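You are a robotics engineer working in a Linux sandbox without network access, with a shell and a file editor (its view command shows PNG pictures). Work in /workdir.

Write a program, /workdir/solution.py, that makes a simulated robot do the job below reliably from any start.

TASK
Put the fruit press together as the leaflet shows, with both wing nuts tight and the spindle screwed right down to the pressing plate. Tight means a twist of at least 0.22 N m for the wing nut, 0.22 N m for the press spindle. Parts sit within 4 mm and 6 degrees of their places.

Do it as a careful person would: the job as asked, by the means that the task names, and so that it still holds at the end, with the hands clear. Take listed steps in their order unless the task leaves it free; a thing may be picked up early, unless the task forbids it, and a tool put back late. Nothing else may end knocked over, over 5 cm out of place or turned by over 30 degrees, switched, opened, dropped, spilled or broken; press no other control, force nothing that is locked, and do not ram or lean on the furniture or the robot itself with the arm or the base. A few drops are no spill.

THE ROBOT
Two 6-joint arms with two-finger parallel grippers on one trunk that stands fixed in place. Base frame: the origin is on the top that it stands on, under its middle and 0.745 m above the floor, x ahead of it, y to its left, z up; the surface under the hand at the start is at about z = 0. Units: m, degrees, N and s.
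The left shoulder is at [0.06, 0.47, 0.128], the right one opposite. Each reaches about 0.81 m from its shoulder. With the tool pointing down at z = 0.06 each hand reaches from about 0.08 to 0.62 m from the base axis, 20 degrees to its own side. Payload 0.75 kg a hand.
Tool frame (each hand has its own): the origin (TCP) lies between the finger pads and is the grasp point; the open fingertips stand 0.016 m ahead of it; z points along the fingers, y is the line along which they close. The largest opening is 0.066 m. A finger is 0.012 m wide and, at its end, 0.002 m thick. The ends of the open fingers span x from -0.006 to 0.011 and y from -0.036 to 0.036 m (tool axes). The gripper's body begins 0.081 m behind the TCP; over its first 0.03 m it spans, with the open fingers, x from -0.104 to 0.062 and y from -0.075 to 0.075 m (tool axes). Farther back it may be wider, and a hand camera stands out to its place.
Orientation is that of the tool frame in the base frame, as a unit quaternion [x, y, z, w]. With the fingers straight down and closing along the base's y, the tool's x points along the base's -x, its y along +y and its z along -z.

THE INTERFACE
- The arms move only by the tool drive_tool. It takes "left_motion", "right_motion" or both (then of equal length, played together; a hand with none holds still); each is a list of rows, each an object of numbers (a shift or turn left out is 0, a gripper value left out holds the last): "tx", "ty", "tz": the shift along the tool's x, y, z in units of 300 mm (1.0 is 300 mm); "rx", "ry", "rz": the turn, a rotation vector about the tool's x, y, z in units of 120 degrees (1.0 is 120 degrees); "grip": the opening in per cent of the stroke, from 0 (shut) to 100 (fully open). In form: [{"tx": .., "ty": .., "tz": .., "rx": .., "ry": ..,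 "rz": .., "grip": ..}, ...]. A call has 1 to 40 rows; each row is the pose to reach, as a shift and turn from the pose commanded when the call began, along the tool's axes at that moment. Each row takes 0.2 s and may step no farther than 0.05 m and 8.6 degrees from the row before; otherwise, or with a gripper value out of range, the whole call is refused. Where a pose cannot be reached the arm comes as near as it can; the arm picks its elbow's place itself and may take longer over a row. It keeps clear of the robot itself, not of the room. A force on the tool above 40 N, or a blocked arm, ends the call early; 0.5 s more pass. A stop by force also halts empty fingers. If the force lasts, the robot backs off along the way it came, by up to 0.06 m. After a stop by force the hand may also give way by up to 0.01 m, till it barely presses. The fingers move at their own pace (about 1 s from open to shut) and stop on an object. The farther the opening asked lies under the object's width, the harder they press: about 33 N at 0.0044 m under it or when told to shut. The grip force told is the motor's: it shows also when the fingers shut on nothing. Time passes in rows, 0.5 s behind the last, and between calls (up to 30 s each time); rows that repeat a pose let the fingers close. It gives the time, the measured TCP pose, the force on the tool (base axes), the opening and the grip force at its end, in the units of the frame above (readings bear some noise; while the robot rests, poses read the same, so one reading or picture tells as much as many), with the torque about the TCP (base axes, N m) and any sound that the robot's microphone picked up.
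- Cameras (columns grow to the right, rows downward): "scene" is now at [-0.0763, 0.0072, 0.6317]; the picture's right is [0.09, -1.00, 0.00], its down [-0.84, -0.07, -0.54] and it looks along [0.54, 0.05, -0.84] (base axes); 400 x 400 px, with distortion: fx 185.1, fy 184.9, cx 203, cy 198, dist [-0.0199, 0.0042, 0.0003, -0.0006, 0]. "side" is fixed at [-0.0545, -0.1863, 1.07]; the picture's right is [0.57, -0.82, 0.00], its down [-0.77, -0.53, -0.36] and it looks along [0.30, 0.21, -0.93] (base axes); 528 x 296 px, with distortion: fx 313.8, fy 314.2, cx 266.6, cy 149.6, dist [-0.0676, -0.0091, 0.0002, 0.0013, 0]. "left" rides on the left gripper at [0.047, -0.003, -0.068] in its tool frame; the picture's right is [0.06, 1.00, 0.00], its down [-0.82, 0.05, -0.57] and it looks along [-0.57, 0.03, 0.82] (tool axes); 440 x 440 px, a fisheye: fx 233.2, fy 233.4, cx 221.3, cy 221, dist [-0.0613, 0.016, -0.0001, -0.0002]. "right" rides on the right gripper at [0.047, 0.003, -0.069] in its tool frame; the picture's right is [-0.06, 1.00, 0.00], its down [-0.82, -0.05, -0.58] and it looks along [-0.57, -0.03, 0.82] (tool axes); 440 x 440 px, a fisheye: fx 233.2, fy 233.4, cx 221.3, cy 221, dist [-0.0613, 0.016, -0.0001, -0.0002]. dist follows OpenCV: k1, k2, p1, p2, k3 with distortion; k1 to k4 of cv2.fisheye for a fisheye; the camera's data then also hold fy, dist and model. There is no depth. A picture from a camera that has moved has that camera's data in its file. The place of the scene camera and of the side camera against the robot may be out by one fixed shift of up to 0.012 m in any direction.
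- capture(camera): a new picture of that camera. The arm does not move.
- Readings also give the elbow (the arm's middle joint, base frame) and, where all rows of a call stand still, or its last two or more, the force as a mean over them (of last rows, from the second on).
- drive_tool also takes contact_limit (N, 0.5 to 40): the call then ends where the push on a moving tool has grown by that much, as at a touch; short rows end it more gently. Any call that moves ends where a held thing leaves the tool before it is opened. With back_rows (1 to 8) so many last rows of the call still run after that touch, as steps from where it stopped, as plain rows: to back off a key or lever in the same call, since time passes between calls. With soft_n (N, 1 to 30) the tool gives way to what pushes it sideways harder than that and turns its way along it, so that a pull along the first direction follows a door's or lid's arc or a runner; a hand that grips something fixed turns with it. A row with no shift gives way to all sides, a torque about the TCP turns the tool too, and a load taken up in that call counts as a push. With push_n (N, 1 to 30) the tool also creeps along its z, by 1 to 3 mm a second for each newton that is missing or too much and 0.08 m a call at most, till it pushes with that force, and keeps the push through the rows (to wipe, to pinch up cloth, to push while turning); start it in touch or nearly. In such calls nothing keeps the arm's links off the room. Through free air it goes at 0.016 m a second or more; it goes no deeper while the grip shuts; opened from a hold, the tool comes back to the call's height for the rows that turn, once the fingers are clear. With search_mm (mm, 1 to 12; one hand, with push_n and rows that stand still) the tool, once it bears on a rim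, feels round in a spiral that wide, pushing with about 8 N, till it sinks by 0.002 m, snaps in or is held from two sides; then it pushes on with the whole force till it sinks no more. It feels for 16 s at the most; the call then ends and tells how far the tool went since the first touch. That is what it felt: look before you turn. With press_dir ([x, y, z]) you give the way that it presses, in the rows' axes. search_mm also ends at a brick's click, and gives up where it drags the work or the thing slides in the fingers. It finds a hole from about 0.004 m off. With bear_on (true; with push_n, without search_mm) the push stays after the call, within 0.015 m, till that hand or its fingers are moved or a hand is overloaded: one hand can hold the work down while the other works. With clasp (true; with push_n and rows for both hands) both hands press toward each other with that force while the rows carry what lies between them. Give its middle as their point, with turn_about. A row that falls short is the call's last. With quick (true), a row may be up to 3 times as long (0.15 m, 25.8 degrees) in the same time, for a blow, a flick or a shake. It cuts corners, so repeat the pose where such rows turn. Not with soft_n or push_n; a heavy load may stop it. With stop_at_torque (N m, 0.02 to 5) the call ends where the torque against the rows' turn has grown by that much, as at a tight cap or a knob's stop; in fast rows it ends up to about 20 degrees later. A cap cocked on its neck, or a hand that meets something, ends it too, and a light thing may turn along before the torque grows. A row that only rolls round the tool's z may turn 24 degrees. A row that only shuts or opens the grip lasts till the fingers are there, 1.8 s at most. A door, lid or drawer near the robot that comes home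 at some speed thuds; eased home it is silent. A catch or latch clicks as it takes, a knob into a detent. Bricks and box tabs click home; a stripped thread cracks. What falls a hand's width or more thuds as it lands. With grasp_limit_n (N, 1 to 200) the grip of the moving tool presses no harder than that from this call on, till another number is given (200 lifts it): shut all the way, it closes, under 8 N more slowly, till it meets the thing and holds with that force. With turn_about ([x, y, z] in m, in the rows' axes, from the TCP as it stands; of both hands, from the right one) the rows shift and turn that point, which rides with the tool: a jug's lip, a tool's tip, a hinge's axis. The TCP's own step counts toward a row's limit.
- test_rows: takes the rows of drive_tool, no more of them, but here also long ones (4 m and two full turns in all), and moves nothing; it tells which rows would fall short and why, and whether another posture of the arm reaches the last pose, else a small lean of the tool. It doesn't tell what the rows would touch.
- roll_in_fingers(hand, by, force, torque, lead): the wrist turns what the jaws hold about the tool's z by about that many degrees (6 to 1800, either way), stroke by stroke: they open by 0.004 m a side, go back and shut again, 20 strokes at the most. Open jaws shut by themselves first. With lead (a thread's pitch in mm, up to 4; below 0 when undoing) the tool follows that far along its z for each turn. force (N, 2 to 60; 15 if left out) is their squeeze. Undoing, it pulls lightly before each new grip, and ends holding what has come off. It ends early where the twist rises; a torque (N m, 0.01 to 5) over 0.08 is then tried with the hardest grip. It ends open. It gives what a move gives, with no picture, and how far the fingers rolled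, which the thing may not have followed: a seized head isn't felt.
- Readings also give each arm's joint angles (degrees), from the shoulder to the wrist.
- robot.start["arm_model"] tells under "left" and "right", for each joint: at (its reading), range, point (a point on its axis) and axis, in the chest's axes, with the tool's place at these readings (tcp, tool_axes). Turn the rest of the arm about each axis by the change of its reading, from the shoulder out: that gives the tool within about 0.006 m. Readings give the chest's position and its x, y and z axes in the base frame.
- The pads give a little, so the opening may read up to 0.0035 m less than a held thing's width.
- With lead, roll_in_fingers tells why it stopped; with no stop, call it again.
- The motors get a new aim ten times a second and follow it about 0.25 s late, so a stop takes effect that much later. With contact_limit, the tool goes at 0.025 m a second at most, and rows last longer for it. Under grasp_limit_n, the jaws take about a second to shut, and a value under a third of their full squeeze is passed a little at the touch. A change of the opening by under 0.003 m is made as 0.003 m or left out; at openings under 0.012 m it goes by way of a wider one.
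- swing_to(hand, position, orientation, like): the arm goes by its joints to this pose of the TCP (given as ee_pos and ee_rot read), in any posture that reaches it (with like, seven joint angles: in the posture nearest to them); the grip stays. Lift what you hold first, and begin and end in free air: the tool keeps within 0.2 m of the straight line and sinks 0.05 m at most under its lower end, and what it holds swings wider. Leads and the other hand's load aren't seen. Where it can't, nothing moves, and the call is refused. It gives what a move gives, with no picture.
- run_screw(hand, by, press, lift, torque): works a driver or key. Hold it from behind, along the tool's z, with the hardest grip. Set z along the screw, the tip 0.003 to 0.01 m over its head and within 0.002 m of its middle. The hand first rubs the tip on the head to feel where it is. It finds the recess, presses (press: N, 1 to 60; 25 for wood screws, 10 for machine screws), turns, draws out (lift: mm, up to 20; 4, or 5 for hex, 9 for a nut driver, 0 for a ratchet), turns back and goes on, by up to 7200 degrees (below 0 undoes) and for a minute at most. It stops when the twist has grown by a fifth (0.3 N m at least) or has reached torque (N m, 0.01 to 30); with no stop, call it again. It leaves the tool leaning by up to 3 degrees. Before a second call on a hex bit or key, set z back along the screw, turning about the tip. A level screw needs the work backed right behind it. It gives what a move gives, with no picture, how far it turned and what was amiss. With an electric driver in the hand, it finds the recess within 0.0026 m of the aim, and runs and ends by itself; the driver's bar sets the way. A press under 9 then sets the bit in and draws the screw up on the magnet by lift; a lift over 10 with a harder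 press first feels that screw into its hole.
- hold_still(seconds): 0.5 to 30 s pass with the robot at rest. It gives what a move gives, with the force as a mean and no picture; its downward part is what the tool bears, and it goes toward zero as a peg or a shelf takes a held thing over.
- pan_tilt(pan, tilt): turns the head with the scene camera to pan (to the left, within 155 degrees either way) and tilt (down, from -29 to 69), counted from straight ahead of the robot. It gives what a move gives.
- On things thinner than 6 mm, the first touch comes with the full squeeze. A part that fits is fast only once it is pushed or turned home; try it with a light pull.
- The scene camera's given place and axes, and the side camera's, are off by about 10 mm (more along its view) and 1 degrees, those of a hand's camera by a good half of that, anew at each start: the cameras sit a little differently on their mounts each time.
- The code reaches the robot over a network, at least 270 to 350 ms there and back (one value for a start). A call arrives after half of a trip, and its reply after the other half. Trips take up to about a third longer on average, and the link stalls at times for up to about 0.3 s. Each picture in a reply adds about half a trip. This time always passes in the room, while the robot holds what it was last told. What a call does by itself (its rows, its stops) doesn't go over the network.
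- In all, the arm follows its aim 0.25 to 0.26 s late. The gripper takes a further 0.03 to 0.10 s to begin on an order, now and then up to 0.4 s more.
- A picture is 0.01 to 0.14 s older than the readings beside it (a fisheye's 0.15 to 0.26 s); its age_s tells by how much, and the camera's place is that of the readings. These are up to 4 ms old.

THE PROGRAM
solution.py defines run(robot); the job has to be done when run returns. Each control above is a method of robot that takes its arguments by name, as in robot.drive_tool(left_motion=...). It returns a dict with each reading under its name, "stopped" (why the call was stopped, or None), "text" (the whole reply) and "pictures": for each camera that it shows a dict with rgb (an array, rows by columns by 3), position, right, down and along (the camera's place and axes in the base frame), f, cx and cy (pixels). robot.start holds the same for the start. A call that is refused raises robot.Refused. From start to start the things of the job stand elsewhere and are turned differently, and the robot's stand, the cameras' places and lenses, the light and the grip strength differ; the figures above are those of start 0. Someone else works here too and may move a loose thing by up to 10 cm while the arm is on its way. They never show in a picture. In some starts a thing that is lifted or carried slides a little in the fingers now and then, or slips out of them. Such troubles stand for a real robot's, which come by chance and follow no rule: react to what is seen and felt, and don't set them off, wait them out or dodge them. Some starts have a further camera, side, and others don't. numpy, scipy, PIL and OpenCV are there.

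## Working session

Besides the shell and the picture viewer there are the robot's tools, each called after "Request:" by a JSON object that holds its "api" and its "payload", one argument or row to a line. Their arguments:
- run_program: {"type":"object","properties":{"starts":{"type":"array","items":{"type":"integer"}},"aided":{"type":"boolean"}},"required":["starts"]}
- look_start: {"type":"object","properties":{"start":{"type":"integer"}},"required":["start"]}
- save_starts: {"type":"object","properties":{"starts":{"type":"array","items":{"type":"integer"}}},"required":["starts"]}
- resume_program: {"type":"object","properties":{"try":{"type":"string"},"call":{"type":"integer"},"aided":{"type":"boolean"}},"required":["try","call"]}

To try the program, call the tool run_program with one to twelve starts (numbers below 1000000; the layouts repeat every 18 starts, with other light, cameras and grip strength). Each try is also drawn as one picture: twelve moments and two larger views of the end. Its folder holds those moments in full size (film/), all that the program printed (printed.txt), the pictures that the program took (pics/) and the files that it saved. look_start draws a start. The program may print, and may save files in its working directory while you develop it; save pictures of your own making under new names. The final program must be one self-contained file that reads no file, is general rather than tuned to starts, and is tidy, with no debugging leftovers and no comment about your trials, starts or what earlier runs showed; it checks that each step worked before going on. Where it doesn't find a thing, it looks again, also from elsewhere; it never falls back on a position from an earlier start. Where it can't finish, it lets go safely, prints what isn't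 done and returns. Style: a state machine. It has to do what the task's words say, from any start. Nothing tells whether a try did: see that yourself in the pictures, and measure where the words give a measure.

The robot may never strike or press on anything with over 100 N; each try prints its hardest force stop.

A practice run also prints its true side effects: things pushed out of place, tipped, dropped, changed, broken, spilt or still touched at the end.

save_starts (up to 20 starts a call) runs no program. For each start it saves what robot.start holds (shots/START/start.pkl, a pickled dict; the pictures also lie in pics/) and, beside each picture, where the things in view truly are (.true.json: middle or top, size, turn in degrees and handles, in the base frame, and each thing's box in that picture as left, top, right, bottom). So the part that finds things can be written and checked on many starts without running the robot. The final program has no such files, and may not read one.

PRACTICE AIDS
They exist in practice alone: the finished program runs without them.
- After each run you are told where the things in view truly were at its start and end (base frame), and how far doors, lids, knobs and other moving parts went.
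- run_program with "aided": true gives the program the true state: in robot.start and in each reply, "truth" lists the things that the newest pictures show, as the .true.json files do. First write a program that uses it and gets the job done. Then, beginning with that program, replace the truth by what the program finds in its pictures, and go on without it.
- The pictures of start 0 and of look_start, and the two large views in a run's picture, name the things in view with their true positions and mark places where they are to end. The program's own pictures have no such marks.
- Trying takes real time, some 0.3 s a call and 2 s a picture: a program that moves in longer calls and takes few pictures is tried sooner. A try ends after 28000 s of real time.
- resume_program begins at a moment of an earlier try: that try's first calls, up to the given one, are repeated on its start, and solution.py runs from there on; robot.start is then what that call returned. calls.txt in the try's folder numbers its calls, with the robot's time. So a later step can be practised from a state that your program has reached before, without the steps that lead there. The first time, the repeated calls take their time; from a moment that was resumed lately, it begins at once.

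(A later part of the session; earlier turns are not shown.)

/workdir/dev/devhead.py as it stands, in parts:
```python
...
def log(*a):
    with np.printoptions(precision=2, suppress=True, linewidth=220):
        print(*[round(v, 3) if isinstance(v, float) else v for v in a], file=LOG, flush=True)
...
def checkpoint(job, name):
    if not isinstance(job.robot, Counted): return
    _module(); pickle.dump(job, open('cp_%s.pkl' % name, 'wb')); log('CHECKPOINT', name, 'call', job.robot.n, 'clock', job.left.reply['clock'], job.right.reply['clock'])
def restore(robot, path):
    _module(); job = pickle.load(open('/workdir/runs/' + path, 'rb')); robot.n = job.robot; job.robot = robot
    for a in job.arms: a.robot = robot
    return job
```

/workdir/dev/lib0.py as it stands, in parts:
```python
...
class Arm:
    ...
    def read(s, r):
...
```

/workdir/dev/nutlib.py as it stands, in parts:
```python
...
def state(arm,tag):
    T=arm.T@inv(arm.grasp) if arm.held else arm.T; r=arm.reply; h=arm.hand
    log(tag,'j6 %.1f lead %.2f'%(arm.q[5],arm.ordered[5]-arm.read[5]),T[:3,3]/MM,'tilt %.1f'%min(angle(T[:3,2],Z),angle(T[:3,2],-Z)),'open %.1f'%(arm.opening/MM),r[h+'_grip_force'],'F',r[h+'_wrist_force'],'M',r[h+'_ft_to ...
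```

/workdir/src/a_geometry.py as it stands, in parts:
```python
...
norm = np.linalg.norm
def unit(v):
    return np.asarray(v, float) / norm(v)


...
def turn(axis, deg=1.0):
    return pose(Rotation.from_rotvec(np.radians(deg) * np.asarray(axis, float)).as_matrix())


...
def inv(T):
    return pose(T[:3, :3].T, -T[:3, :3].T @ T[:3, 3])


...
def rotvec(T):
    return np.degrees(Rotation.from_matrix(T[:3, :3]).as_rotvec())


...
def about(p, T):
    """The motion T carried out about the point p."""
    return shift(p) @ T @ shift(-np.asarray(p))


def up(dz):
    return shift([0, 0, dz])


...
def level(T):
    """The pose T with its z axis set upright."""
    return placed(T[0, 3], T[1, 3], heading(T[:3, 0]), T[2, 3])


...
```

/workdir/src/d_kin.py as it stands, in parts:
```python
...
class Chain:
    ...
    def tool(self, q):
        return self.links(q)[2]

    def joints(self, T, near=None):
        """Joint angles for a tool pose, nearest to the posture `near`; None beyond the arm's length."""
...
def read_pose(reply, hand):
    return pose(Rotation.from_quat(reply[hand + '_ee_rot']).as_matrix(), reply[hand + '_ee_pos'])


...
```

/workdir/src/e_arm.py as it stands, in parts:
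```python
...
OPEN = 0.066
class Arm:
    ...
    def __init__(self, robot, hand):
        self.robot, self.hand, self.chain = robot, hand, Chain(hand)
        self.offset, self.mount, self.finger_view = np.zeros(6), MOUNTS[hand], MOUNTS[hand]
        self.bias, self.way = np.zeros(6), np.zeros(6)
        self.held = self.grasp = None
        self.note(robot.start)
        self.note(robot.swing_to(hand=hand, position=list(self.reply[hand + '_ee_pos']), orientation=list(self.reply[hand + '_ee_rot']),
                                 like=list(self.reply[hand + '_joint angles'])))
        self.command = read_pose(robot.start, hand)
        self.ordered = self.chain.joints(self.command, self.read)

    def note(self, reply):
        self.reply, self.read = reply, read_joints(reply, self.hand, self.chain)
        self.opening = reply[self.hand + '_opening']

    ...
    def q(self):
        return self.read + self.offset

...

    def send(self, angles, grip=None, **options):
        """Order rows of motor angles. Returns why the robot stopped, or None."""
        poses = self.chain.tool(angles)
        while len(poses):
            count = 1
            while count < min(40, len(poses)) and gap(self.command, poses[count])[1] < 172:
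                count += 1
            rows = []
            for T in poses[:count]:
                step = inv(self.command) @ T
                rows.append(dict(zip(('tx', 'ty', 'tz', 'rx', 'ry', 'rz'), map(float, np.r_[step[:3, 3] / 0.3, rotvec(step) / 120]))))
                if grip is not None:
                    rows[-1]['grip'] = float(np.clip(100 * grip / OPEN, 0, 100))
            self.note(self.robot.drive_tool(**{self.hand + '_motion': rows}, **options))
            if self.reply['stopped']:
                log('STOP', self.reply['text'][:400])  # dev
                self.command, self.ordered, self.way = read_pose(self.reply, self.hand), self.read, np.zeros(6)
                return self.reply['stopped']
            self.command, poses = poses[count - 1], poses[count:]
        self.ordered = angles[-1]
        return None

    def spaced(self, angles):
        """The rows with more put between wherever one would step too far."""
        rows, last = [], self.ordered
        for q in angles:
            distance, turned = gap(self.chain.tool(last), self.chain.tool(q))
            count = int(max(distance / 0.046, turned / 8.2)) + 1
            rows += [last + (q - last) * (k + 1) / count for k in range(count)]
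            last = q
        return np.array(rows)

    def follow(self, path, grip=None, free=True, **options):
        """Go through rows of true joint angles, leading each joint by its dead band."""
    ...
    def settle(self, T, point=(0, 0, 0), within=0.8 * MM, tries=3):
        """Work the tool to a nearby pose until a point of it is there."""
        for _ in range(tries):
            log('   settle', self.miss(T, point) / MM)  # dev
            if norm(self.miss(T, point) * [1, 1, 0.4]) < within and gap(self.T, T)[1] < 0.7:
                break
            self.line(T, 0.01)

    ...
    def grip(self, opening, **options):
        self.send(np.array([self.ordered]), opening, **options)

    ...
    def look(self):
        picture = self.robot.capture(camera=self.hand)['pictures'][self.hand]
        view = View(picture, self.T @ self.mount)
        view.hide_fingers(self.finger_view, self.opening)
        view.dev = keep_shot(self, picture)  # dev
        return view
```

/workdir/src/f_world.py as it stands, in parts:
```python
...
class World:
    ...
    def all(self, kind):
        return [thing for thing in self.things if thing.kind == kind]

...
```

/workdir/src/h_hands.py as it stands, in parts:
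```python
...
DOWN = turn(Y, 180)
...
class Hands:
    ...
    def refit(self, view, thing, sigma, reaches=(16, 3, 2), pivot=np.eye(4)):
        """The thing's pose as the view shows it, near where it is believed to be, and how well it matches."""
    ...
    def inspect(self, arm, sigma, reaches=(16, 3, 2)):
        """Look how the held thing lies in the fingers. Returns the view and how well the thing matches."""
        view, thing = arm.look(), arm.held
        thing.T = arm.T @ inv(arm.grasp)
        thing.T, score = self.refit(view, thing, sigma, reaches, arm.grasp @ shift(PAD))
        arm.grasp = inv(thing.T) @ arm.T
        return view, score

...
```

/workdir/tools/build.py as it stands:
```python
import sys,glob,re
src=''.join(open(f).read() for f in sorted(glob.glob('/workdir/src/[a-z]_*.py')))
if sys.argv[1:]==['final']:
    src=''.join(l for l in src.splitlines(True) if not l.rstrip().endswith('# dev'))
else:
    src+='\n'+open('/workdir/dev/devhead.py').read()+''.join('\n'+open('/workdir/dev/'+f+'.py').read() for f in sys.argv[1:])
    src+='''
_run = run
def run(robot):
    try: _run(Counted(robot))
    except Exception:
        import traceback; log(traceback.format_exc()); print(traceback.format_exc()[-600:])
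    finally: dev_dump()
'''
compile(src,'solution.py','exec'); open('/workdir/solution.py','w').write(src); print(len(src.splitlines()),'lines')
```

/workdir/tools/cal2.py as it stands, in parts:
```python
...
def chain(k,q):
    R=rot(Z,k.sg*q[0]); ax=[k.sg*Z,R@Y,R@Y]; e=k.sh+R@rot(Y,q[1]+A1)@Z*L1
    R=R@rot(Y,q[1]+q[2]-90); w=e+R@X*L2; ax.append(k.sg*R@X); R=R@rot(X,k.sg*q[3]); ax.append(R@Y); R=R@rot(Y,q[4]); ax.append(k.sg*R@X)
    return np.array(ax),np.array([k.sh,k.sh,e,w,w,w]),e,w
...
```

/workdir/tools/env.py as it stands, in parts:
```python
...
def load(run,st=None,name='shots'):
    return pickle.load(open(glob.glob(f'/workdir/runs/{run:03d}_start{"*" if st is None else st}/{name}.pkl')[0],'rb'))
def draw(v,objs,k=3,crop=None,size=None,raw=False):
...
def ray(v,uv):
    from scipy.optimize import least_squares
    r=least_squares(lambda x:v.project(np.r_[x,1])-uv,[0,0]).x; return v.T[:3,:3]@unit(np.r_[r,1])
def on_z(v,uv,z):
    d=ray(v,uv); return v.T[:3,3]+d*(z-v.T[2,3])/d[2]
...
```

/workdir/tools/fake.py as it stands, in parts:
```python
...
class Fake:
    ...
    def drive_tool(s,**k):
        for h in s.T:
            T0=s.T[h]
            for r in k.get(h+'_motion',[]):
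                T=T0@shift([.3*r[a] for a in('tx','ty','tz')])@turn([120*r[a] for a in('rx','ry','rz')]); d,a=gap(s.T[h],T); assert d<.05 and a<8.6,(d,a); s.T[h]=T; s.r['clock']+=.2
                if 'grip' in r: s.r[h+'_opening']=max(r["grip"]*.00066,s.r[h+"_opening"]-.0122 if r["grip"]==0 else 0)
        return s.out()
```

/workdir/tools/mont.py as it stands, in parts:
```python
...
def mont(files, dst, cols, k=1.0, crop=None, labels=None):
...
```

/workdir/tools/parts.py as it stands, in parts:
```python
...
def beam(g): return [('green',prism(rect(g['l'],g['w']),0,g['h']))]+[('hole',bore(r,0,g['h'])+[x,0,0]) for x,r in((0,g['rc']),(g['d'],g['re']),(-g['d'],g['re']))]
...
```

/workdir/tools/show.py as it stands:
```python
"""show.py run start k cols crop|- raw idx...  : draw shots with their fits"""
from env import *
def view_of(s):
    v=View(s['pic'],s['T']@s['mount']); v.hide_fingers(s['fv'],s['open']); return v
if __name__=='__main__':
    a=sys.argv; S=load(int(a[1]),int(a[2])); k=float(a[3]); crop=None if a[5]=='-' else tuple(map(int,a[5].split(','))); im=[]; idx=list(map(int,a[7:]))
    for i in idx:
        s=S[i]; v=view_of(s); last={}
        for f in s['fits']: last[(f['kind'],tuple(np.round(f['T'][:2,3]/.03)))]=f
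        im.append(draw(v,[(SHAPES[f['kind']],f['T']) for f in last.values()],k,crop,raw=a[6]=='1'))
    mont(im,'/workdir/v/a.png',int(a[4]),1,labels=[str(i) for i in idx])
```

```bash
cd /workdir; grep -vE "^  fit" runs/012_start15/log.txt | sed 's/push.*//; s/  */ /g' | cut -c1-130 | head -90
```

```text
nut [ 314.67 -105.22 169.63] 168.684
grip j6 -23.8 lead -0.02 [ 314.67 -105.22 169.63] tilt 2.3 open 38.7 32.8 F [-1.2, -0.9, -0.1] M [0.12, -0.02, -0.02] 
 turn j6 21.1 lead 0.42 [ 314.18 -105.1 169.23] tilt 1.5 open 38.7 33.1 F [-0.6, 0.2, -0.1] M [-0.08, -0.1, 0.08] 
 turn j6 66.0 lead 0.48 [ 313.85 -104.6 168.72] tilt 0.6 open 38.7 33.4 F [-3.1, -4.8, 0.4] M [-0.17, -0.05, 0.08] 
 turn j6 111.0 lead 0.51 [ 313.99 -103.87 168.43] tilt 0.8 open 38.7 32.6 F [4.4, 5.1, -0.3] M [-0.17, 0.13, 0.11] 
 turn j6 155.8 lead 0.70 [ 314.41 -103.76 168.13] tilt 1.5 open 38.7 33.1 F [-4.4, -5.5, 0.2] M [0.05, -0.19, 0.09] 
nut [ 314.43 -104.53 169.08] -9.956
grip j6 -24.7 lead 0.08 [ 314.43 -104.53 169.08] tilt 0.8 open 38.7 32.4 F [2.2, 3.2, -0.3] M [0.0, -0.01, 0.01] 
 turn j6 20.1 lead 0.53 [ 314.47 -104.53 168.62] tilt 1.6 open 38.7 33.1 F [-1.4, 0.0, -0.2] M [-0.13, -0.16, 0.06] 
 turn j6 65.2 lead 0.44 [ 314.48 -104.57 168.51] tilt 2.4 open 38.7 32.4 F [1.6, 5.6, -0.7] M [-0.4, 0.07, 0.08] 
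 turn j6 110.4 lead 0.25 [ 314.49 -104.78 168.08] tilt 2.9 open 38.7 33.2 F [1.7, 4.4, 1.1] M [-0.11, 0.11, 0.07] 
 turn j6 154.9 lead 0.75 [ 314.37 -104.9 167.85] tilt 2.8 open 38.7 32.0 F [1.6, 5.4, -0.7] M [-0.08, -0.1, 0.11] 
nut [ 314.25 -105.52 168.52] 168.951
grip j6 -25.5 lead 0.04 [ 314.25 -105.52 168.52] tilt 2.3 open 38.7 33.0 F [2.4, 5.7, 1.2] M [-0.08, 0.0, -0.1] 
 turn j6 19.2 lead 0.59 [ 313.49 -105.25 167.96] tilt 1.3 open 38.7 33.2 F [2.0, 1.9, 3.6] M [-0.25, -0.07, 0.11] 
 turn j6 64.2 lead 0.64 [ 312.86 -104.66 167.39] tilt 0.3 open 38.4 33.4 F [3.7, 5.4, 0.2] M [-0.38, -0.02, 0.09] 
 turn j6 109.4 lead 0.47 [ 313.36 -104. 167.07] tilt 1.5 open 38.4 33.1 F [-5.3, -7.7, 0.1] M [0.06, -0.04, 0.07] 
 turn j6 154.5 lead 0.34 [ 314.2 -103.66 166.98] tilt 2.3 open 38.4 32.9 F [3.8, 4.0, 2.2] M [-0.13, 0.04, 0.05] 
nut [ 313.93 -105.27 167.68] -10.157
grip j6 -25.5 lead 0.01 [ 313.93 -105.27 167.68] tilt 0.7 open 38.7 32.6 F [-0.7, -3.2, 0.0] M [0.05, -0.12, -0.04] 
 turn j6 19.3 lead 0.52 [ 313.91 -105.01 167.55] tilt 1.7 open 38.4 32.2 F [2.3, 3.4, 0.9] M [-0.13, -0.02, 0.08] 
 turn j6 64.3 lead 0.58 [ 313.85 -104.6 166.87] tilt 2.2 open 38.4 31.7 F [1.3, -0.9, 4.6] M [-0.11, 0.0, 0.07] 
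 turn j6 109.3 lead 0.58 [ 314.13 -104.81 166.44] tilt 2.3 open 38.4 32.1 F [0.1, -1.2, 2.5] M [-0.08, 0.06, 0.09] 
 turn j6 154.2 lead 0.67 [ 314.35 -104.8 166.45] tilt 2.2 open 38.4 32.3 F [-5.6, -10.5, 0.7] M [0.05, -0.03, 0.09] 
nut [ 314.29 -105.45 167.24] 169.611
grip j6 -25.9 lead 0.06 [ 314.29 -105.45 167.24] tilt 2.0 open 38.4 32.9 F [-1.8, -2.7, -0.1] M [0.07, -0.13, -0.09] 
 turn j6 18.9 lead 0.49 [ 313.98 -105.46 167.03] tilt 1.8 open 38.4 33.4 F [3.9, 4.5, 3.1] M [-0.07, -0.02, 0.05] 
 turn j6 63.6 lead 0.75 [ 313.74 -105.32 166.82] tilt 1.4 open 38.4 33.1 F [0.3, -2.4, 1.4] M [-0.09, 0.03, 0.07] 
 turn j6 108.9 lead 0.49 [ 313.81 -105.21 166.14] tilt 0.7 open 38.4 33.0 F [0.8, -1.5, 3.0] M [-0.14, 0.09, 0.09] 
 turn j6 153.8 lead 0.59 [ 313.91 -104.89 166.04] tilt 0.2 open 38.1 33.1 F [-3.1, -7.5, 0.8] M [-0.01, 0.08, 0.1] 
nut [ 314.27 -105.62 166.33] -9.237
grip j6 -26.4 lead 0.06 [ 314.27 -105.62 166.33] tilt 0.4 open 38.4 32.8 F [0.4, -1.5, 0.6] M [0.03, -0.03, -0.01] 
 turn j6 18.0 lead 0.75 [ 313.83 -105.76 166.1 ] tilt 0.4 open 38.4 33.0 F [3.5, 5.2, 1.7] M [0.03, 0.12, 0.06] 
 turn j6 63.4 lead 0.34 [ 313.63 -105.75 165.98] tilt 1.3 open 38.4 32.5 F [2.4, 2.3, 7.9] M [0.05, 0.15, 0.08] 
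 turn j6 108.4 lead 0.36 [ 313.43 -105.35 165.79] tilt 1.8 open 38.1 32.4 F [-2.0, -5.1, -0.4] M [-0.07, 0.08, 0.1] 
 turn j6 153.3 lead 0.44 [ 313.51 -105.03 165.44] tilt 2.0 open 38.1 32.6 F [-1.5, -4.3, 1.3] M [-0.05, 0.27, 0.09] 
nut [ 314.08 -105.62 165.78] 170.896
grip j6 -26.9 lead -0.21 [ 314.08 -105.62 165.78] tilt 1.7 open 37.8 33.0 F [-2.0, -4.1, 0.0] M [0.07, -0.11, -0.08] 
 turn j6 17.8 lead 0.47 [ 313.67 -105.6 165.56] tilt 1.6 open 37.8 33.1 F [4.1, 6.3, 4.1] M [0.02, 0.14, 0.09] 
 turn j6 62.8 lead 0.50 [ 313.49 -105.5 165.25] tilt 1.9 open 37.8 32.6 F [-2.1, -4.2, -0.1] M [0.38, 0.06, 0.1] 
 turn j6 107.6 lead 0.72 [ 313.59 -105.31 165.11] tilt 1.6 open 37.8 32.6 F [1.4, 0.6, 3.1] M [-0.05, 0.07, 0.06] 
 turn j6 152.6 lead 0.69 [ 313.72 -105.13 164.64] tilt 1.3 open 37.8 33.6 F [-1.1, -5.2, -0.7] M [0.18, 0.04, 0.08] 
nut [ 314.14 -105.38 165.02] -7.925
grip j6 -27.6 lead -0.07 [ 314.14 -105.38 165.02] tilt 1.2 open 37.5 33.0 F [1.6, 1.6, 2.5] M [-0.08, 0.02, -0.01] 
 turn j6 17.3 lead 0.42 [ 313.93 -105.44 164.84] tilt 0.4 open 37.5 32.3 F [3.7, 5.5, 4.2] M [0.12, 0.25, 0.1] 
 turn j6 62.2 lead 0.53 [ 313.48 -105.46 164.58] tilt 0.4 open 37.5 32.9 F [-2.8, -6.6, 0.6] M [0.43, 0.03, 0.1] 
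 turn j6 107.4 lead 0.32 [ 313.5 -105.29 164.4 ] tilt 0.8 open 37.5 32.6 F [-0.5, -3.2, 3.8] M [0.09, 0.09, 0.07] 
 turn j6 152.2 lead 0.48 [ 313.52 -105.07 163.88] tilt 1.4 open 37.2 32.7 F [-2.4, -7.5, -0.5] M [0.06, 0.28, 0.1] 
nut [ 313.84 -105.4 164.7 ] 171.285
grip j6 -27.9 lead -0.01 [ 313.84 -105.4 164.7 ] tilt 1.2 open 37.5 33.0 F [-0.9, -2.3, 0.8] M [0.08, 0.18, -0.04] 
 turn j6 16.7 lead 0.57 [ 313.67 -105.45 164.37] tilt 1.4 open 37.2 32.8 F [1.3, 2.6, -0.1] M [0.28, 0.23, 0.11] 
 turn j6 61.7 lead 0.56 [ 313.63 -105.72 164.08] tilt 1.9 open 37.2 32.9 F [-1.3, -1.9, 0.3] M [0.22, 0.15, 0.08] 
 turn j6 106.9 lead 0.36 [ 313.53 -105.6 163.78] tilt 2.2 open 37.2 32.5 F [-1.8, -1.9, 0.3] M [0.08, 0.08, 0.08] 
 turn j6 151.8 lead 0.47 [ 313.5 -105.5 163.37] tilt 2.0 open 37.2 32.9 F [0.3, 1.3, 0.0] M [0.11, 0.3, 0.12] 
nut [ 313.41 -106.01 162.37] -8.81
grip j6 -28.5 lead -0.15 [ 313.41 -106.01 162.37] tilt 1.9 open 0.0 25.8 F [3.5, 5.9, 0.6] M [-0.04, 0.0, -0.08] 
 turn j6 16.0 lead 0.46 [ 313.23 -103.7 161.72] tilt 1.7 open 0.0 25.8 F [2.9, 3.0, 1.8] M [0.0, 0.05, 0.04] 
 turn j6 61.2 lead 0.26 [ 317.43 -103.97 162.18] tilt 0.6 open 0.0 25.4 F [2.1, 1.8, 2.1] M [-0.05, 0.05, 0.05] 
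 turn j6 105.9 lead 0.55 [ 318.03 -109.76 158.52] tilt 0.8 open 0.0 25.1 F [-1.8, -2.2, -0.2] M [-0.06, -0.02, 0.07] 
 turn j6 151.1 lead 0.34 [ 318.02 -112.19 161.96] tilt 1.2 open 0.0 25.3 F [0.3, 0.0, -2.3] M [0.03, 0.0, 0.08] 
nut [ 316.11 -111.18 159.67] 176.828
grip j6 -28.7 lead -0.07 [ 316.11 -111.18 159.67] tilt 1.6 open 0.0 26.1 F [-0.7, 0.9, 2.0] M [0.02, 0.01, -0.01] 
 turn j6 15.7 lead 0.57 [ 305.46 -121.11 156.93] tilt 2.8 open 0.0 25.4 F [2.7, 3.8, 1.1] M [-0.04, -0.03, 0.04] 
 turn j6 60.8 lead 0.45 [ 297.61 -116.04 157.58] tilt 3.3 open 0.0 26.2 F [1.8, -0.5, 1.5] M [-0.09, 0.02, 0.08] 
 turn j6 106.0 lead 0.30 [ 288.24 -100.99 157.58] tilt 3.1 open 0.0 26.3 F [-0.6, -2.2, -2.9] M [0.08, -0.02, 0.07] 
 turn j6 151.1 lead 0.21 [295.05 -88.29 156.83] tilt 2.6 open 0.0 25.8 F [-1.7, -2.5, -0.9] M [0.06, -0.04, 0.05] 
nut [294.79 -88.66 155.68] -5.155
grip j6 -28.6 lead 0.07 [294.79 -88.66 155.68] tilt 2.5 open 0.0 25.4 F [-0.5, -0.7, -1.1] M [0.04, -0.09, -0.02] 
 turn j6 15.9 lead 0.64 [314.49 -82.95 152.14] tilt 2.1 open 0.0 24.8 F [2.8, 3.4, 2.2] M [-0.03, 0.03, 0.05] 
 turn j6 61.2 lead 0.35 [335.86 -90.07 155.05] tilt 2.3 open 0.0 25.7 F [-0.5, -1.1, -0.9] M [-0.01, 0.04, 0.04] 
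 turn j6 106.3 lead 0.26 [ 345.71 -110.36 156.58] tilt 3.9 open 0.0 25.9 F [-2.9, -3.4, -1.3] M [0.04, -0.07, 0.04] 
 turn j6 150.9 lead 0.68 [ 336.99 -130.7 157.16] tilt 4.8 open 0.0 25.4 F [-2.9, -4.3, -2.2] M [0.06, -0.01, 0.06] 
CHECKPOINT snug call 237 clock 86.0 518.0
 tight j6 152.7 lead 0.44 [ 319.44 -113.9 178.05] tilt 4.3 open 51.5 0.1 F [1.6, 2.8, 0.2] M [0.07, 0.0, 0.06] 
 tight j6 154.9 lead 0.24 [ 319.15 -113.67 178.16] tilt 4.1 open 51.5 0.0 F [-2.0, -1.1, -1.7] M [0.05, 0.0, 0.05] 
 tight j6 156.8 lead 0.34 [ 319.93 -113.71 178.23] tilt 4.3 open 51.5 0.1 F [-0.8, -1.9, -0.1] M [-0.04, 0.07, 0.07] 
 tight j6 158.5 lead 0.60 [ 319.74 -113.54 177.03] tilt 4.2 open 51.5 0.0 F [3.6, 4.9, 1.8] M [-0.08, 0.0, 0.03] 
 tight j6 161.1 lead 0.06 [ 319.04 -115.08 177.22] tilt 4.5 open 51.5 0.1 F [-2.1, -2.1, -0.5] M [-0.02, 0.05, 0.05] 
Traceback (most recent call last):
 File "solution.py", line 1246, in run
 try: _run(Counted(robot))
 ~~~~^^^^^^^^^^^^^^^^
 File "solution.py", line 1241, in run
 v,_=job.inspect(arm,[1,1,1,3,3,4]); beam.T,sc=job.refit(v,beam,[2,2,.7,.2,.2,3],pivot=inv(beam.T)@nut.T)
 ~~~~~~~~~~~^^^^^^^^^^^^^^^^^^^
 File "solution.py", line 1005, in inspect
 thing.T = arm.T @ inv(arm.grasp)
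 ^^^^^^^
AttributeError: 'NoneType' object has no attribute 'T' and no __dict__ for setting new attributes
```

```bash
cd /workdir/tools; python3 - <<'E'
from show import *
S=load(12,15)
for i,s in enumerate(S): print(i,s['T'][:3,3]*1000,'%.2f'%s['fits'][0]['score'],(inv(s['T'])@s['fits'][0]['T'])[:3,3]*1000)
E
python3 show.py 12 15 2 5 120,80,330,260 1 0 4 8 9 10
```

```text
0 [ 313.64 -104.93  190.43] 0.64 [ 0.24 -0.72 20.81]
1 [ 313.85 -105.02  190.28] 0.65 [-0.33 -0.07 21.21]
2 [ 314.77 -105.32  189.39] 0.64 [ 0.76  0.99 20.84]
3 [ 313.68 -102.91  188.02] 0.61 [ 2.5  -0.12 20.32]
4 [ 314.   -102.72  186.94] 0.63 [ 2.66 -0.33 19.71]
5 [ 313.46 -105.64  185.56] 0.64 [-0.54 -0.61 19.23]
6 [ 313.77 -104.25  183.46] 0.64 [ 1.   -0.34 17.71]
7 [ 313.76 -103.95  180.96] 0.62 [ 1.1  -0.44 15.96]
8 [ 313.71 -105.12  180.18] 0.63 [-0.13 -0.04 15.48]
9 [ 323.61 -111.31  179.7 ] 0.10 [-4.08 11.16 17.07]
10 [301.31 -91.5  181.78] 0.18 [ 18.55 -15.98  22.27]
11 [ 314.75 -108.1   180.06] 0.10 [-18.62  22.41  22.86]Traceback (most recent call last):
  File "<stdin>", line 3, in <module>
IndexError: list index out of range
```

View /workdir/v/a.png

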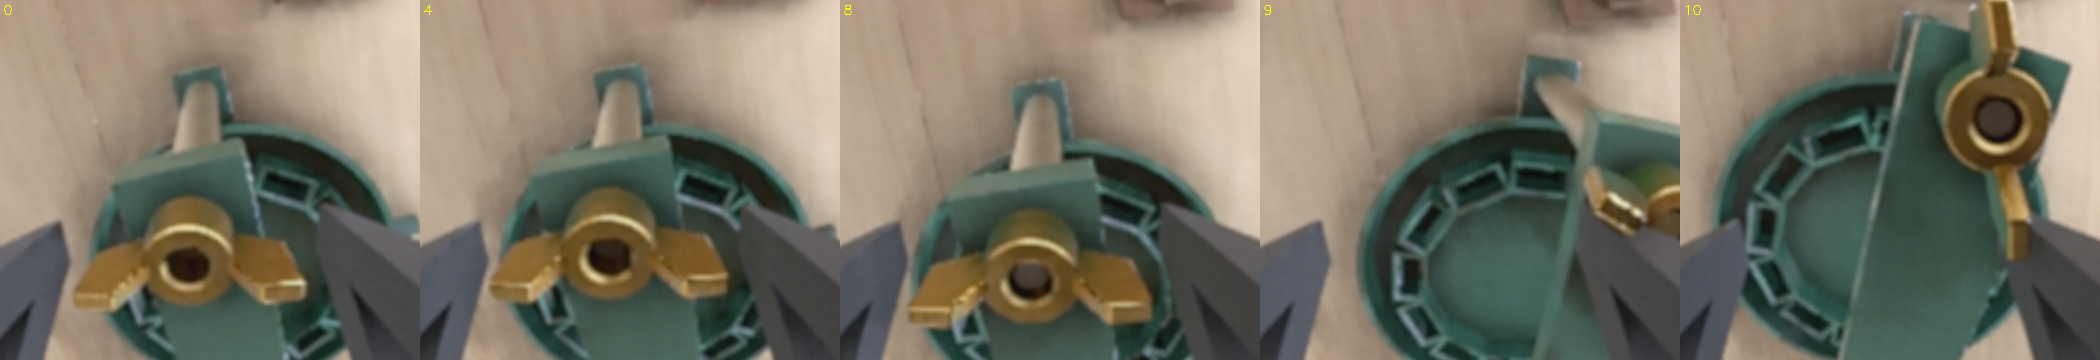

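```bash
cd /workdir
python3 - <<'E'
p='src/e_arm.py'; s=open(p).read()
a=s.index("    def send("); b=s.index("    def spaced(")
s=s[:a]+'''    def send(self, angles, grip=None, **options):
        """Order rows of motor angles. Returns why the robot stopped, or None."""
        for first in range(0, len(angles), 40):
            poses, rows, turned = self.chain.tool(angles[first:first + 40]), [], np.zeros(3)
            for T in poses:
                step = inv(self.command) @ T
                short = rotvec(step)
                turned = min(short, short * (1 - 360 / (norm(short) + 1e-9)), key=lambda v: norm(v - turned))
                rows.append(dict(zip(('tx', 'ty', 'tz', 'rx', 'ry', 'rz'), map(float, np.r_[step[:3, 3] / 0.3, turned / 120]))))
                if grip is not None:
                    rows[-1]['grip'] = float(np.clip(100 * grip / OPEN, 0, 100))
            self.note(self.robot.drive_tool(**{self.hand + '_motion': rows}, **options))
            if self.reply['stopped']:
                log('STOP', self.reply['stopped'])  # dev
                self.command, self.ordered = read_pose(self.reply, self.hand), self.read
                return self.reply['stopped']
            self.command = poses[-1]
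        self.ordered = angles[-1]
        return None

'''+s[b:]
s=s.replace("self.bias, self.way = np.zeros(6), np.zeros(6)","self.bias = np.zeros(6)")
open(p,'w').write(s)
E
cat > dev/x2.py <<'E'
def swivel(arm,T,deg,dz,step,**k):
    n=int(abs(deg)/step)+1
    return arm.follow([arm.chain.joints(up(dz*(i+1)/n)@about(T[:3,3],turn(Z,-deg*(i+1)/n))@T) for i in range(n)],**k)
def run(robot):
    job=restore(robot,'011_start15/cp_open.pkl'); W=job.world; arm=job.right; nut=W.all('nut')[0]; beam=W.all('beam')[0]
    G=up(.0234)@turn(Z,90)@DOWN; nut.T=level(nut.T)
    for stroke in range(16):
        if abs(arm.chain.joints(nut.T@G)[5]-arm.q[5])>90: nut.T=nut.T@turn(Z,180)
        swivel(arm,nut.T@G,-180,0,7.5,grip=.052); nut.T=nut.T@turn(Z,180)
        v=arm.look(); T,sc=job.refit(v,nut,[1,1,1,.3,.3,4],(5,3,2)); nut.T=level(T)
        arm.settle(nut.T@G,tries=1)
        arm.grip(0); arm.held,arm.grasp=nut,inv(nut.T)@arm.T; state(arm,'grip')
        slow=nut.T[2,3]<.1645
        st=swivel(arm,nut.T@G,180,-.00063,2.3 if slow else 7.5,free=False,stop_at_torque=.1); state(arm,'  turn')
        if st: break
        nut.T=level(arm.T@inv(arm.grasp)); arm.follow([arm.q],free=False); arm.grip(.052); arm.held=None
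    checkpoint(job,'snug'); q=arm.q
    for k in range(1,16):
        arm.follow([q+[0,0,0,0,0,2*k-1],q+[0,0,0,0,0,2*k]],free=False); state(arm,'  tight')
        if k%5==0:
            v,_=job.inspect(arm,[1,1,1,3,3,4]); beam.T,sc=job.refit(v,beam,[2,2,.7,.2,.2,3],pivot=inv(beam.T)@nut.T)
    arm.follow([arm.q],free=False); arm.grip(.052)
E
python3 tools/build.py nutlib x2
```

```text
1246 lines
```

Request:
{"api": "resume_program", "payload": {
  "try": "011_start15",
  "call": 117
}}

```text
start 15: the program ran to its end; ended at 478 s after 95 calls; force stops 0; side effects: none; picture: runs/013_start15/film.png
truly, at the start (base frame, m): press stave middle [0.281, 0.401, 0.06], turned -86.0 degrees; press stave middle [0.284, 0.361, 0.06], turned -86.0 degrees; press stave middle [0.287, 0.321, 0.06], turned -86.0 degrees; press stave middle [0.29, 0.281, 0.06], turned -86.0 degrees; press stave middle [0.293, 0.241, 0.06], turned -86.0 degrees; press stave middle [0.296, 0.202, 0.06], turned -86.0 degrees; press stave middle [0.244, -0.169, 0.06], turned -86.0 degrees; press stave middle [0.246, -0.209, 0.06], turned -86.0 degrees; press stave middle [0.249, -0.249, 0.06], turned -86.0 degrees; press stave middle [0.252, -0.289, 0.06], turned -86.0 degrees; press stave middle [0.254, -0.328, 0.06], turned -86.0 degrees; press stave middle [0.257, -0.368, 0.06], turned -86.0 degrees; press hoop middle [0.422, 0.231, 0.007], turned -96.0 degrees; pressing plate middle [0.518, 0.399, 0.056], turned 89.0 degrees; press beam middle [0.333, -0.313, 0.006], turned 90.0 degrees; wing nut middle [0.506, -0.113, 0.012], turned -99.0 degrees
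truly, at the end (base frame, m): press stave middle [0.281, 0.401, 0.06], turned -86.0 degrees; press stave middle [0.284, 0.361, 0.06], turned -86.0 degrees; press stave middle [0.287, 0.321, 0.06], turned -86.0 degrees; press stave middle [0.29, 0.281, 0.06], turned -86.0 degrees; press stave middle [0.293, 0.241, 0.06], turned -86.0 degrees; press stave middle [0.296, 0.202, 0.06], turned -86.0 degrees; press stave middle [0.244, -0.169, 0.06], turned -86.0 degrees; press stave middle [0.246, -0.209, 0.06], turned -86.0 degrees; press stave middle [0.249, -0.249, 0.06], turned -86.0 degrees; press stave middle [0.252, -0.289, 0.06], turned -86.0 degrees; press stave middle [0.254, -0.328, 0.06], turned -86.0 degrees; press stave middle [0.257, -0.368, 0.06], turned -86.0 degrees; press hoop middle [0.422, 0.231, 0.007], turned -96.0 degrees; pressing plate middle [0.518, 0.399, 0.056], turned 89.0 degrees; press beam middle [0.32, 0.0, 0.156], turned -91.0 degrees; wing nut middle [0.318, -0.106, 0.173], turned 110.0 degrees
```

```bash
cd /workdir; grep -E "^grip" runs/013_start15/log.txt | cut -c1-70; grep -vE "^  fit . nut|settle|^grip" runs/013_start15/log.txt | sed 's/push.*//; s/  */ /g' | cut -c1-130 | tail -28
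```

```text
grip j6 -25.2 lead 0.34 [ 314.52 -104.88  169.75] tilt 0.0 open 39.4 3
grip j6 -24.8 lead 0.29 [ 314.26 -104.9   169.02] tilt 0.0 open 39.4 3
grip j6 -25.2 lead -0.26 [ 314.31 -104.97  168.3 ] tilt 0.0 open 39.4 
grip j6 -26.0 lead -0.05 [ 314.19 -104.95  167.75] tilt 0.0 open 39.4 
grip j6 -25.0 lead 0.02 [ 314.29 -105.09  167.33] tilt 0.0 open 39.4 3
grip j6 -24.6 lead 0.36 [ 313.54 -105.97  166.19] tilt 0.0 open 39.4 3
grip j6 -25.5 lead -0.09 [ 313.86 -105.09  165.61] tilt 0.0 open 39.4 
grip j6 -25.0 lead -0.28 [ 313.67 -105.42  165.1 ] tilt 0.0 open 39.4 
grip j6 -25.2 lead 0.11 [ 314.03 -105.35  164.84] tilt 0.0 open 39.7 3
grip j6 -24.8 lead 0.26 [ 313.74 -105.37  163.95] tilt 0.0 open 39.4 3
grip j6 -25.8 lead -0.05 [ 313.63 -105.35  163.44] tilt 0.0 open 39.4 
 turn j6 155.0 lead 0.45 [ 313.83 -104.93 164.36] tilt 0.3 open 39.4 32.6 F [5.3, 5.7, 0.3] M [-0.04, -0.09, 0.06] 
 turn j6 154.4 lead 0.78 [ 313.37 -104.75 163.73] tilt 0.5 open 39.7 32.6 F [1.3, 2.3, 3.9] M [-0.05, -0.06, 0.08] 
 turn j6 155.0 lead 0.47 [ 313.56 -104.84 162.85] tilt 0.3 open 39.4 32.6 F [2.5, 2.0, 6.9] M [-0.07, -0.08, 0.11] 
 fit 10 nut 0.66 [ 0.16 -0.49 0.59] [-0.04 -0.01 0.12]
STOP stopped in row 19 (right hand): the torque grew by the amount asked; the commanded pose is now the measured one
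 turn j6 15.0 lead 0.00 [ 313.5 -105.33 163.19] tilt 0.3 open 39.4 33.3 F [-0.3, 0.4, -0.1] M [0.08, 0.11, -0.08] 
CHECKPOINT snug call 192 clock 86.0 455.4
 tight j6 16.0 lead 1.29 [ 313.42 -105.33 163.28] tilt 0.3 open 39.4 33.0 F [1.5, 1.4, -6.3] M [-0.08, 0.06, 0.23] 
 tight j6 18.3 lead 0.99 [ 313.42 -105.39 163.17] tilt 0.3 open 39.4 33.0 F [-0.8, -1.3, -3.2] M [0.04, 0.06, 0.28] 
 tight j6 20.3 lead 1.02 [ 313.46 -105.36 163.24] tilt 0.2 open 39.4 32.5 F [-1.8, -3.3, -4.4] M [-0.06, -0.02, 0.26] 
 tight j6 21.9 lead 1.33 [ 313.44 -105.27 163.24] tilt 0.3 open 39.4 32.7 F [-2.5, -4.0, -6.8] M [-0.07, -0.05, 0.34] 
 tight j6 23.7 lead 1.53 [ 313.21 -105.36 163.4 ] tilt 0.3 open 39.4 32.5 F [-3.3, -5.1, -7.3] M [-0.02, -0.06, 0.41] 
 fit 11 nut 0.68 [ 0.33 -0.13 -0.43] [-0.53 0.15 0.05]
 fit 11 beam 0.38 [0.55 0.59 0.01] [-0.01 -0.01 0.21]
 tight j6 25.9 lead 1.37 [ 313. -105.51 163.8 ] tilt 0.8 open 39.4 32.6 F [-2.2, -4.9, -6.7] M [-0.08, 0.03, 0.44] 
 tight j6 27.3 lead 1.99 [ 312.85 -105.47 163.8 ] tilt 0.9 open 39.4 33.3 F [-1.6, -3.7, -6.3] M [0.07, -0.08, 0.48] 
 tight j6 29.5 lead 1.77 [ 312.88 -105.47 163.67] tilt 0.9 open 39.4 33.0 F [-0.6, -0.2, -4.1] M [-0.05, 0.12, 0.55] 
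 tight j6 31.2 lead 2.02 [ 312.91 -105.48 163.77] tilt 0.8 open 39.4 32.8 F [0.4, -0.6, -6.6] M [-0.09, 0.04, 0.56] 
 tight j6 33.3 lead 1.92 [ 313.35 -105.26 163.68] tilt 0.8 open 39.4 33.0 F [1.6, 1.1, -2.9] M [-0.07, 0.04, 0.59] 
 fit 12 nut 0.69 [ 0.65 -0.12 -0.19] [ 0.56 0.33 -1.92]
 fit 12 beam 0.37 [-0.27 -0.26 -0.44] [-0.02 -0.01 -0.66]
 tight j6 35.3 lead 2.00 [ 312.95 -105.43 163.82] tilt 0.5 open 39.4 32.9 F [-0.3, -1.6, -5.3] M [-0.06, 0.03, 0.6] 
 tight j6 37.4 lead 1.90 [ 313.16 -105.22 163.85] tilt 0.4 open 39.4 32.5 F [3.5, 2.9, -4.3] M [0.0, 0.09, 0.61] 
 tight j6 39.3 lead 1.99 [ 311.74 -105.49 163.84] tilt 0.9 open 39.1 32.8 F [-3.9, -5.4, -8.3] M [-0.04, -0.01, 0.6] 
 tight j6 41.5 lead 1.77 [ 312.05 -105.29 163.83] tilt 0.6 open 39.1 31.9 F [3.4, 6.2, -2.7] M [-0.18, -0.01, 0.48] 
 tight j6 43.7 lead 1.57 [ 311.6 -105.53 163.82] tilt 0.7 open 39.1 32.2 F [-3.8, -5.8, -9.2] M [0.07, -0.06, 0.51] 
 fit 13 nut 0.62 [ 0.2 -0.22 -0.06] [ 2.12 -0.02 -4.98]
 fit 13 beam 0.43 [-0.54 -0.86 0.04] [ 0.01 0.03 -0.37]
```

```bash
cd /workdir
grep -h "^leaflet" runs/010_start*/log.txt | tr '\n' ' '; cd tools; python3 - <<'E'
from show import *
im=[]
for st,i in ((8,18),(8,14),(6,16)):
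    S=load(10,st); v=view_of(S[i]); a=draw(v,[],1.6); im.append(a)
mont(im,'/workdir/v/a.png',3,1,labels=['8:18','8:14','6:16'])
E
```

```text
leaflet [0.54 0.01 0.  ] 5.0 0.994 leaflet [ 0.52 -0.    0.  ] -5.0 1.0 leaflet [ 0.52 -0.01  0.  ] 0.0 0.998 leaflet [ 0.59 -0.01  0.  ] 0.0 0.992 leaflet [ 0.6  -0.06  0.  ] 0.0 0.996 leaflet [ 0.61 -0.1   0.  ] -5.0 0.995 leaflet [ 0.59 -0.07  0.  ] 0.0 0.995 leaflet [0.58 0.08 0.  ] -5.0 0.997 
```

View /workdir/v/a.png

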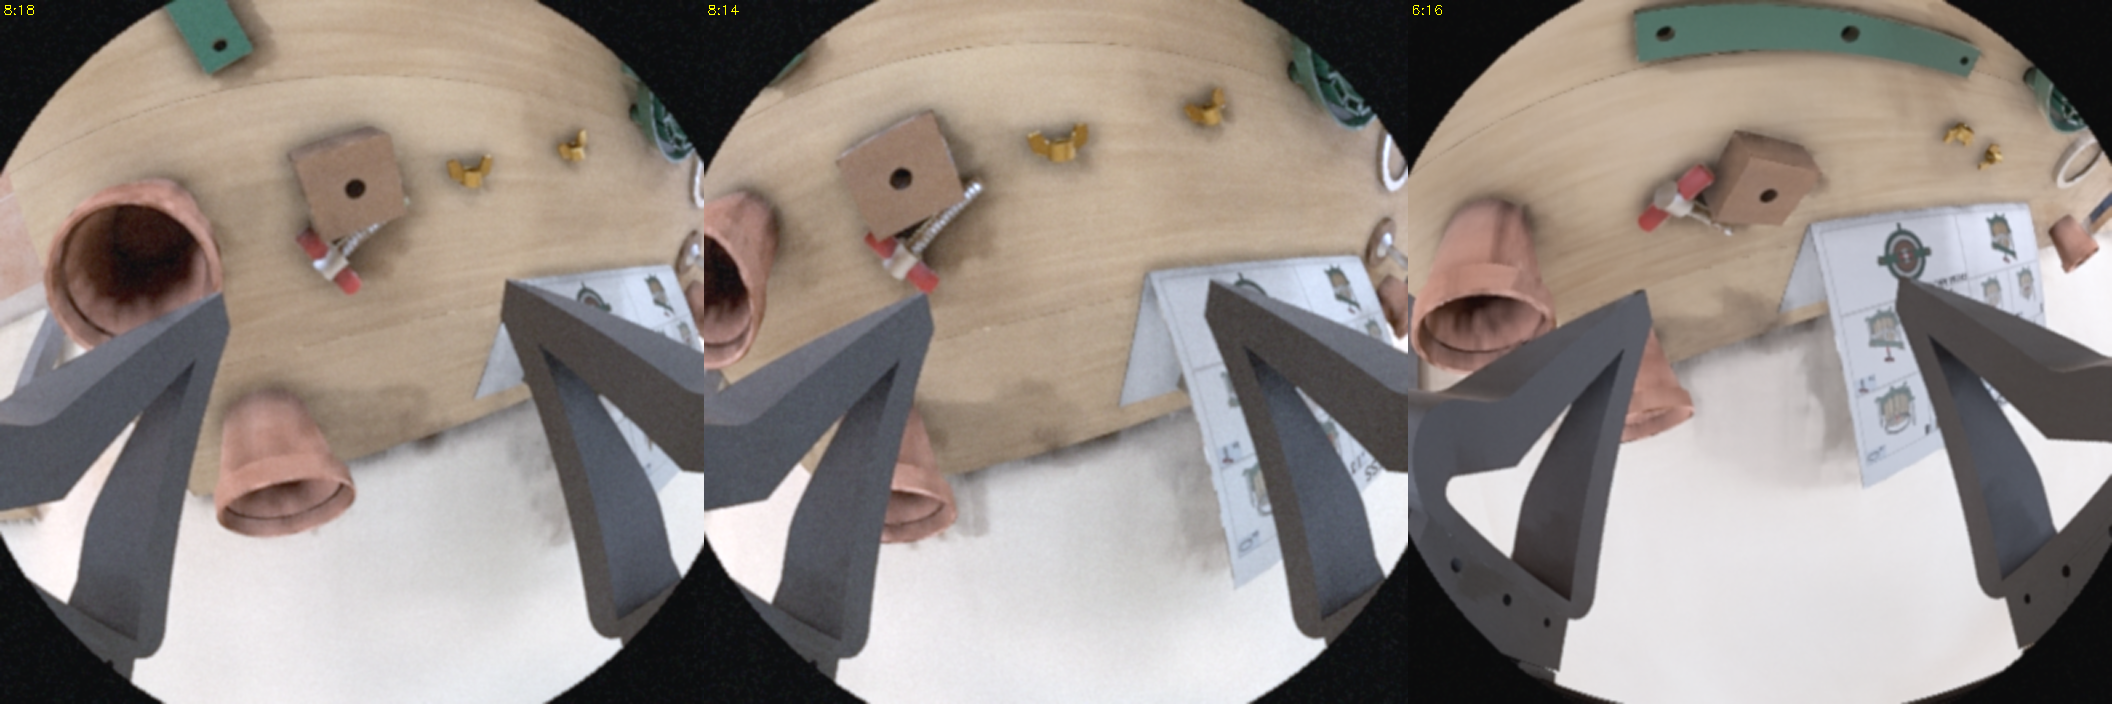

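```bash
cd /workdir/tools; python3 - <<'E'
from show import *
for st,i,off,P in ((8,14,704,[(1148,271),(1120,404),(1360,257),(1235,586)]),(6,16,1408,[(1812,223),(1779,311),(2028,205),(1864,487)])):
    v=view_of(load(10,st)[i]); uv=[((x-off+.5)/1.6-.5,(y+.5)/1.6-.5) for x,y in P]
    f,b,l=[on_z(v,np.array(u),0) for u in uv[:3]]; n=unit(l-f); d=ray(v,np.array(uv[3])); t=v.T[:3,3]+d*np.dot(f-v.T[:3,3],n)/np.dot(d,n)
    print(f,b,l,'top',t,'width',norm(l-f),'depth',norm(b-f))
np.set_printoptions(precision=3)
E
grep -hE "^pot" ../runs/010_start{6,8}/log.txt | tr '\n' ' '
```

```text
[ 0.58 -0.25  0.  ] [ 0.77 -0.26 -0.  ] [0.61 0.18 0.  ] top [ 0.73 -0.26  0.26] width 0.43932597433711895 depth 0.18830242839015204
[ 0.58 -0.31  0.  ] [ 0.76 -0.33  0.  ] [0.62 0.13 0.  ] top [ 0.73 -0.33  0.26] width 0.4437706537980118 depth 0.185919698589549
pot [ 0.73 -0.55  0.  ] 0.0 0.843 pot [ 0.47 -0.57  0.  ] 0.0 0.834 pot [0.54 0.51 0.  ] 0.0 0.819 pot [0.76 0.41 0.  ] 0.0 0.803 pot [0.74 0.42 0.  ] 0.0 0.825 pot [ 0.48 -0.61  0.  ] 0.0 0.823 pot [ 0.7  -0.54  0.  ] 0.0 0.812 pot [0.51 0.47 0.  ] 0.0 0.673 
```

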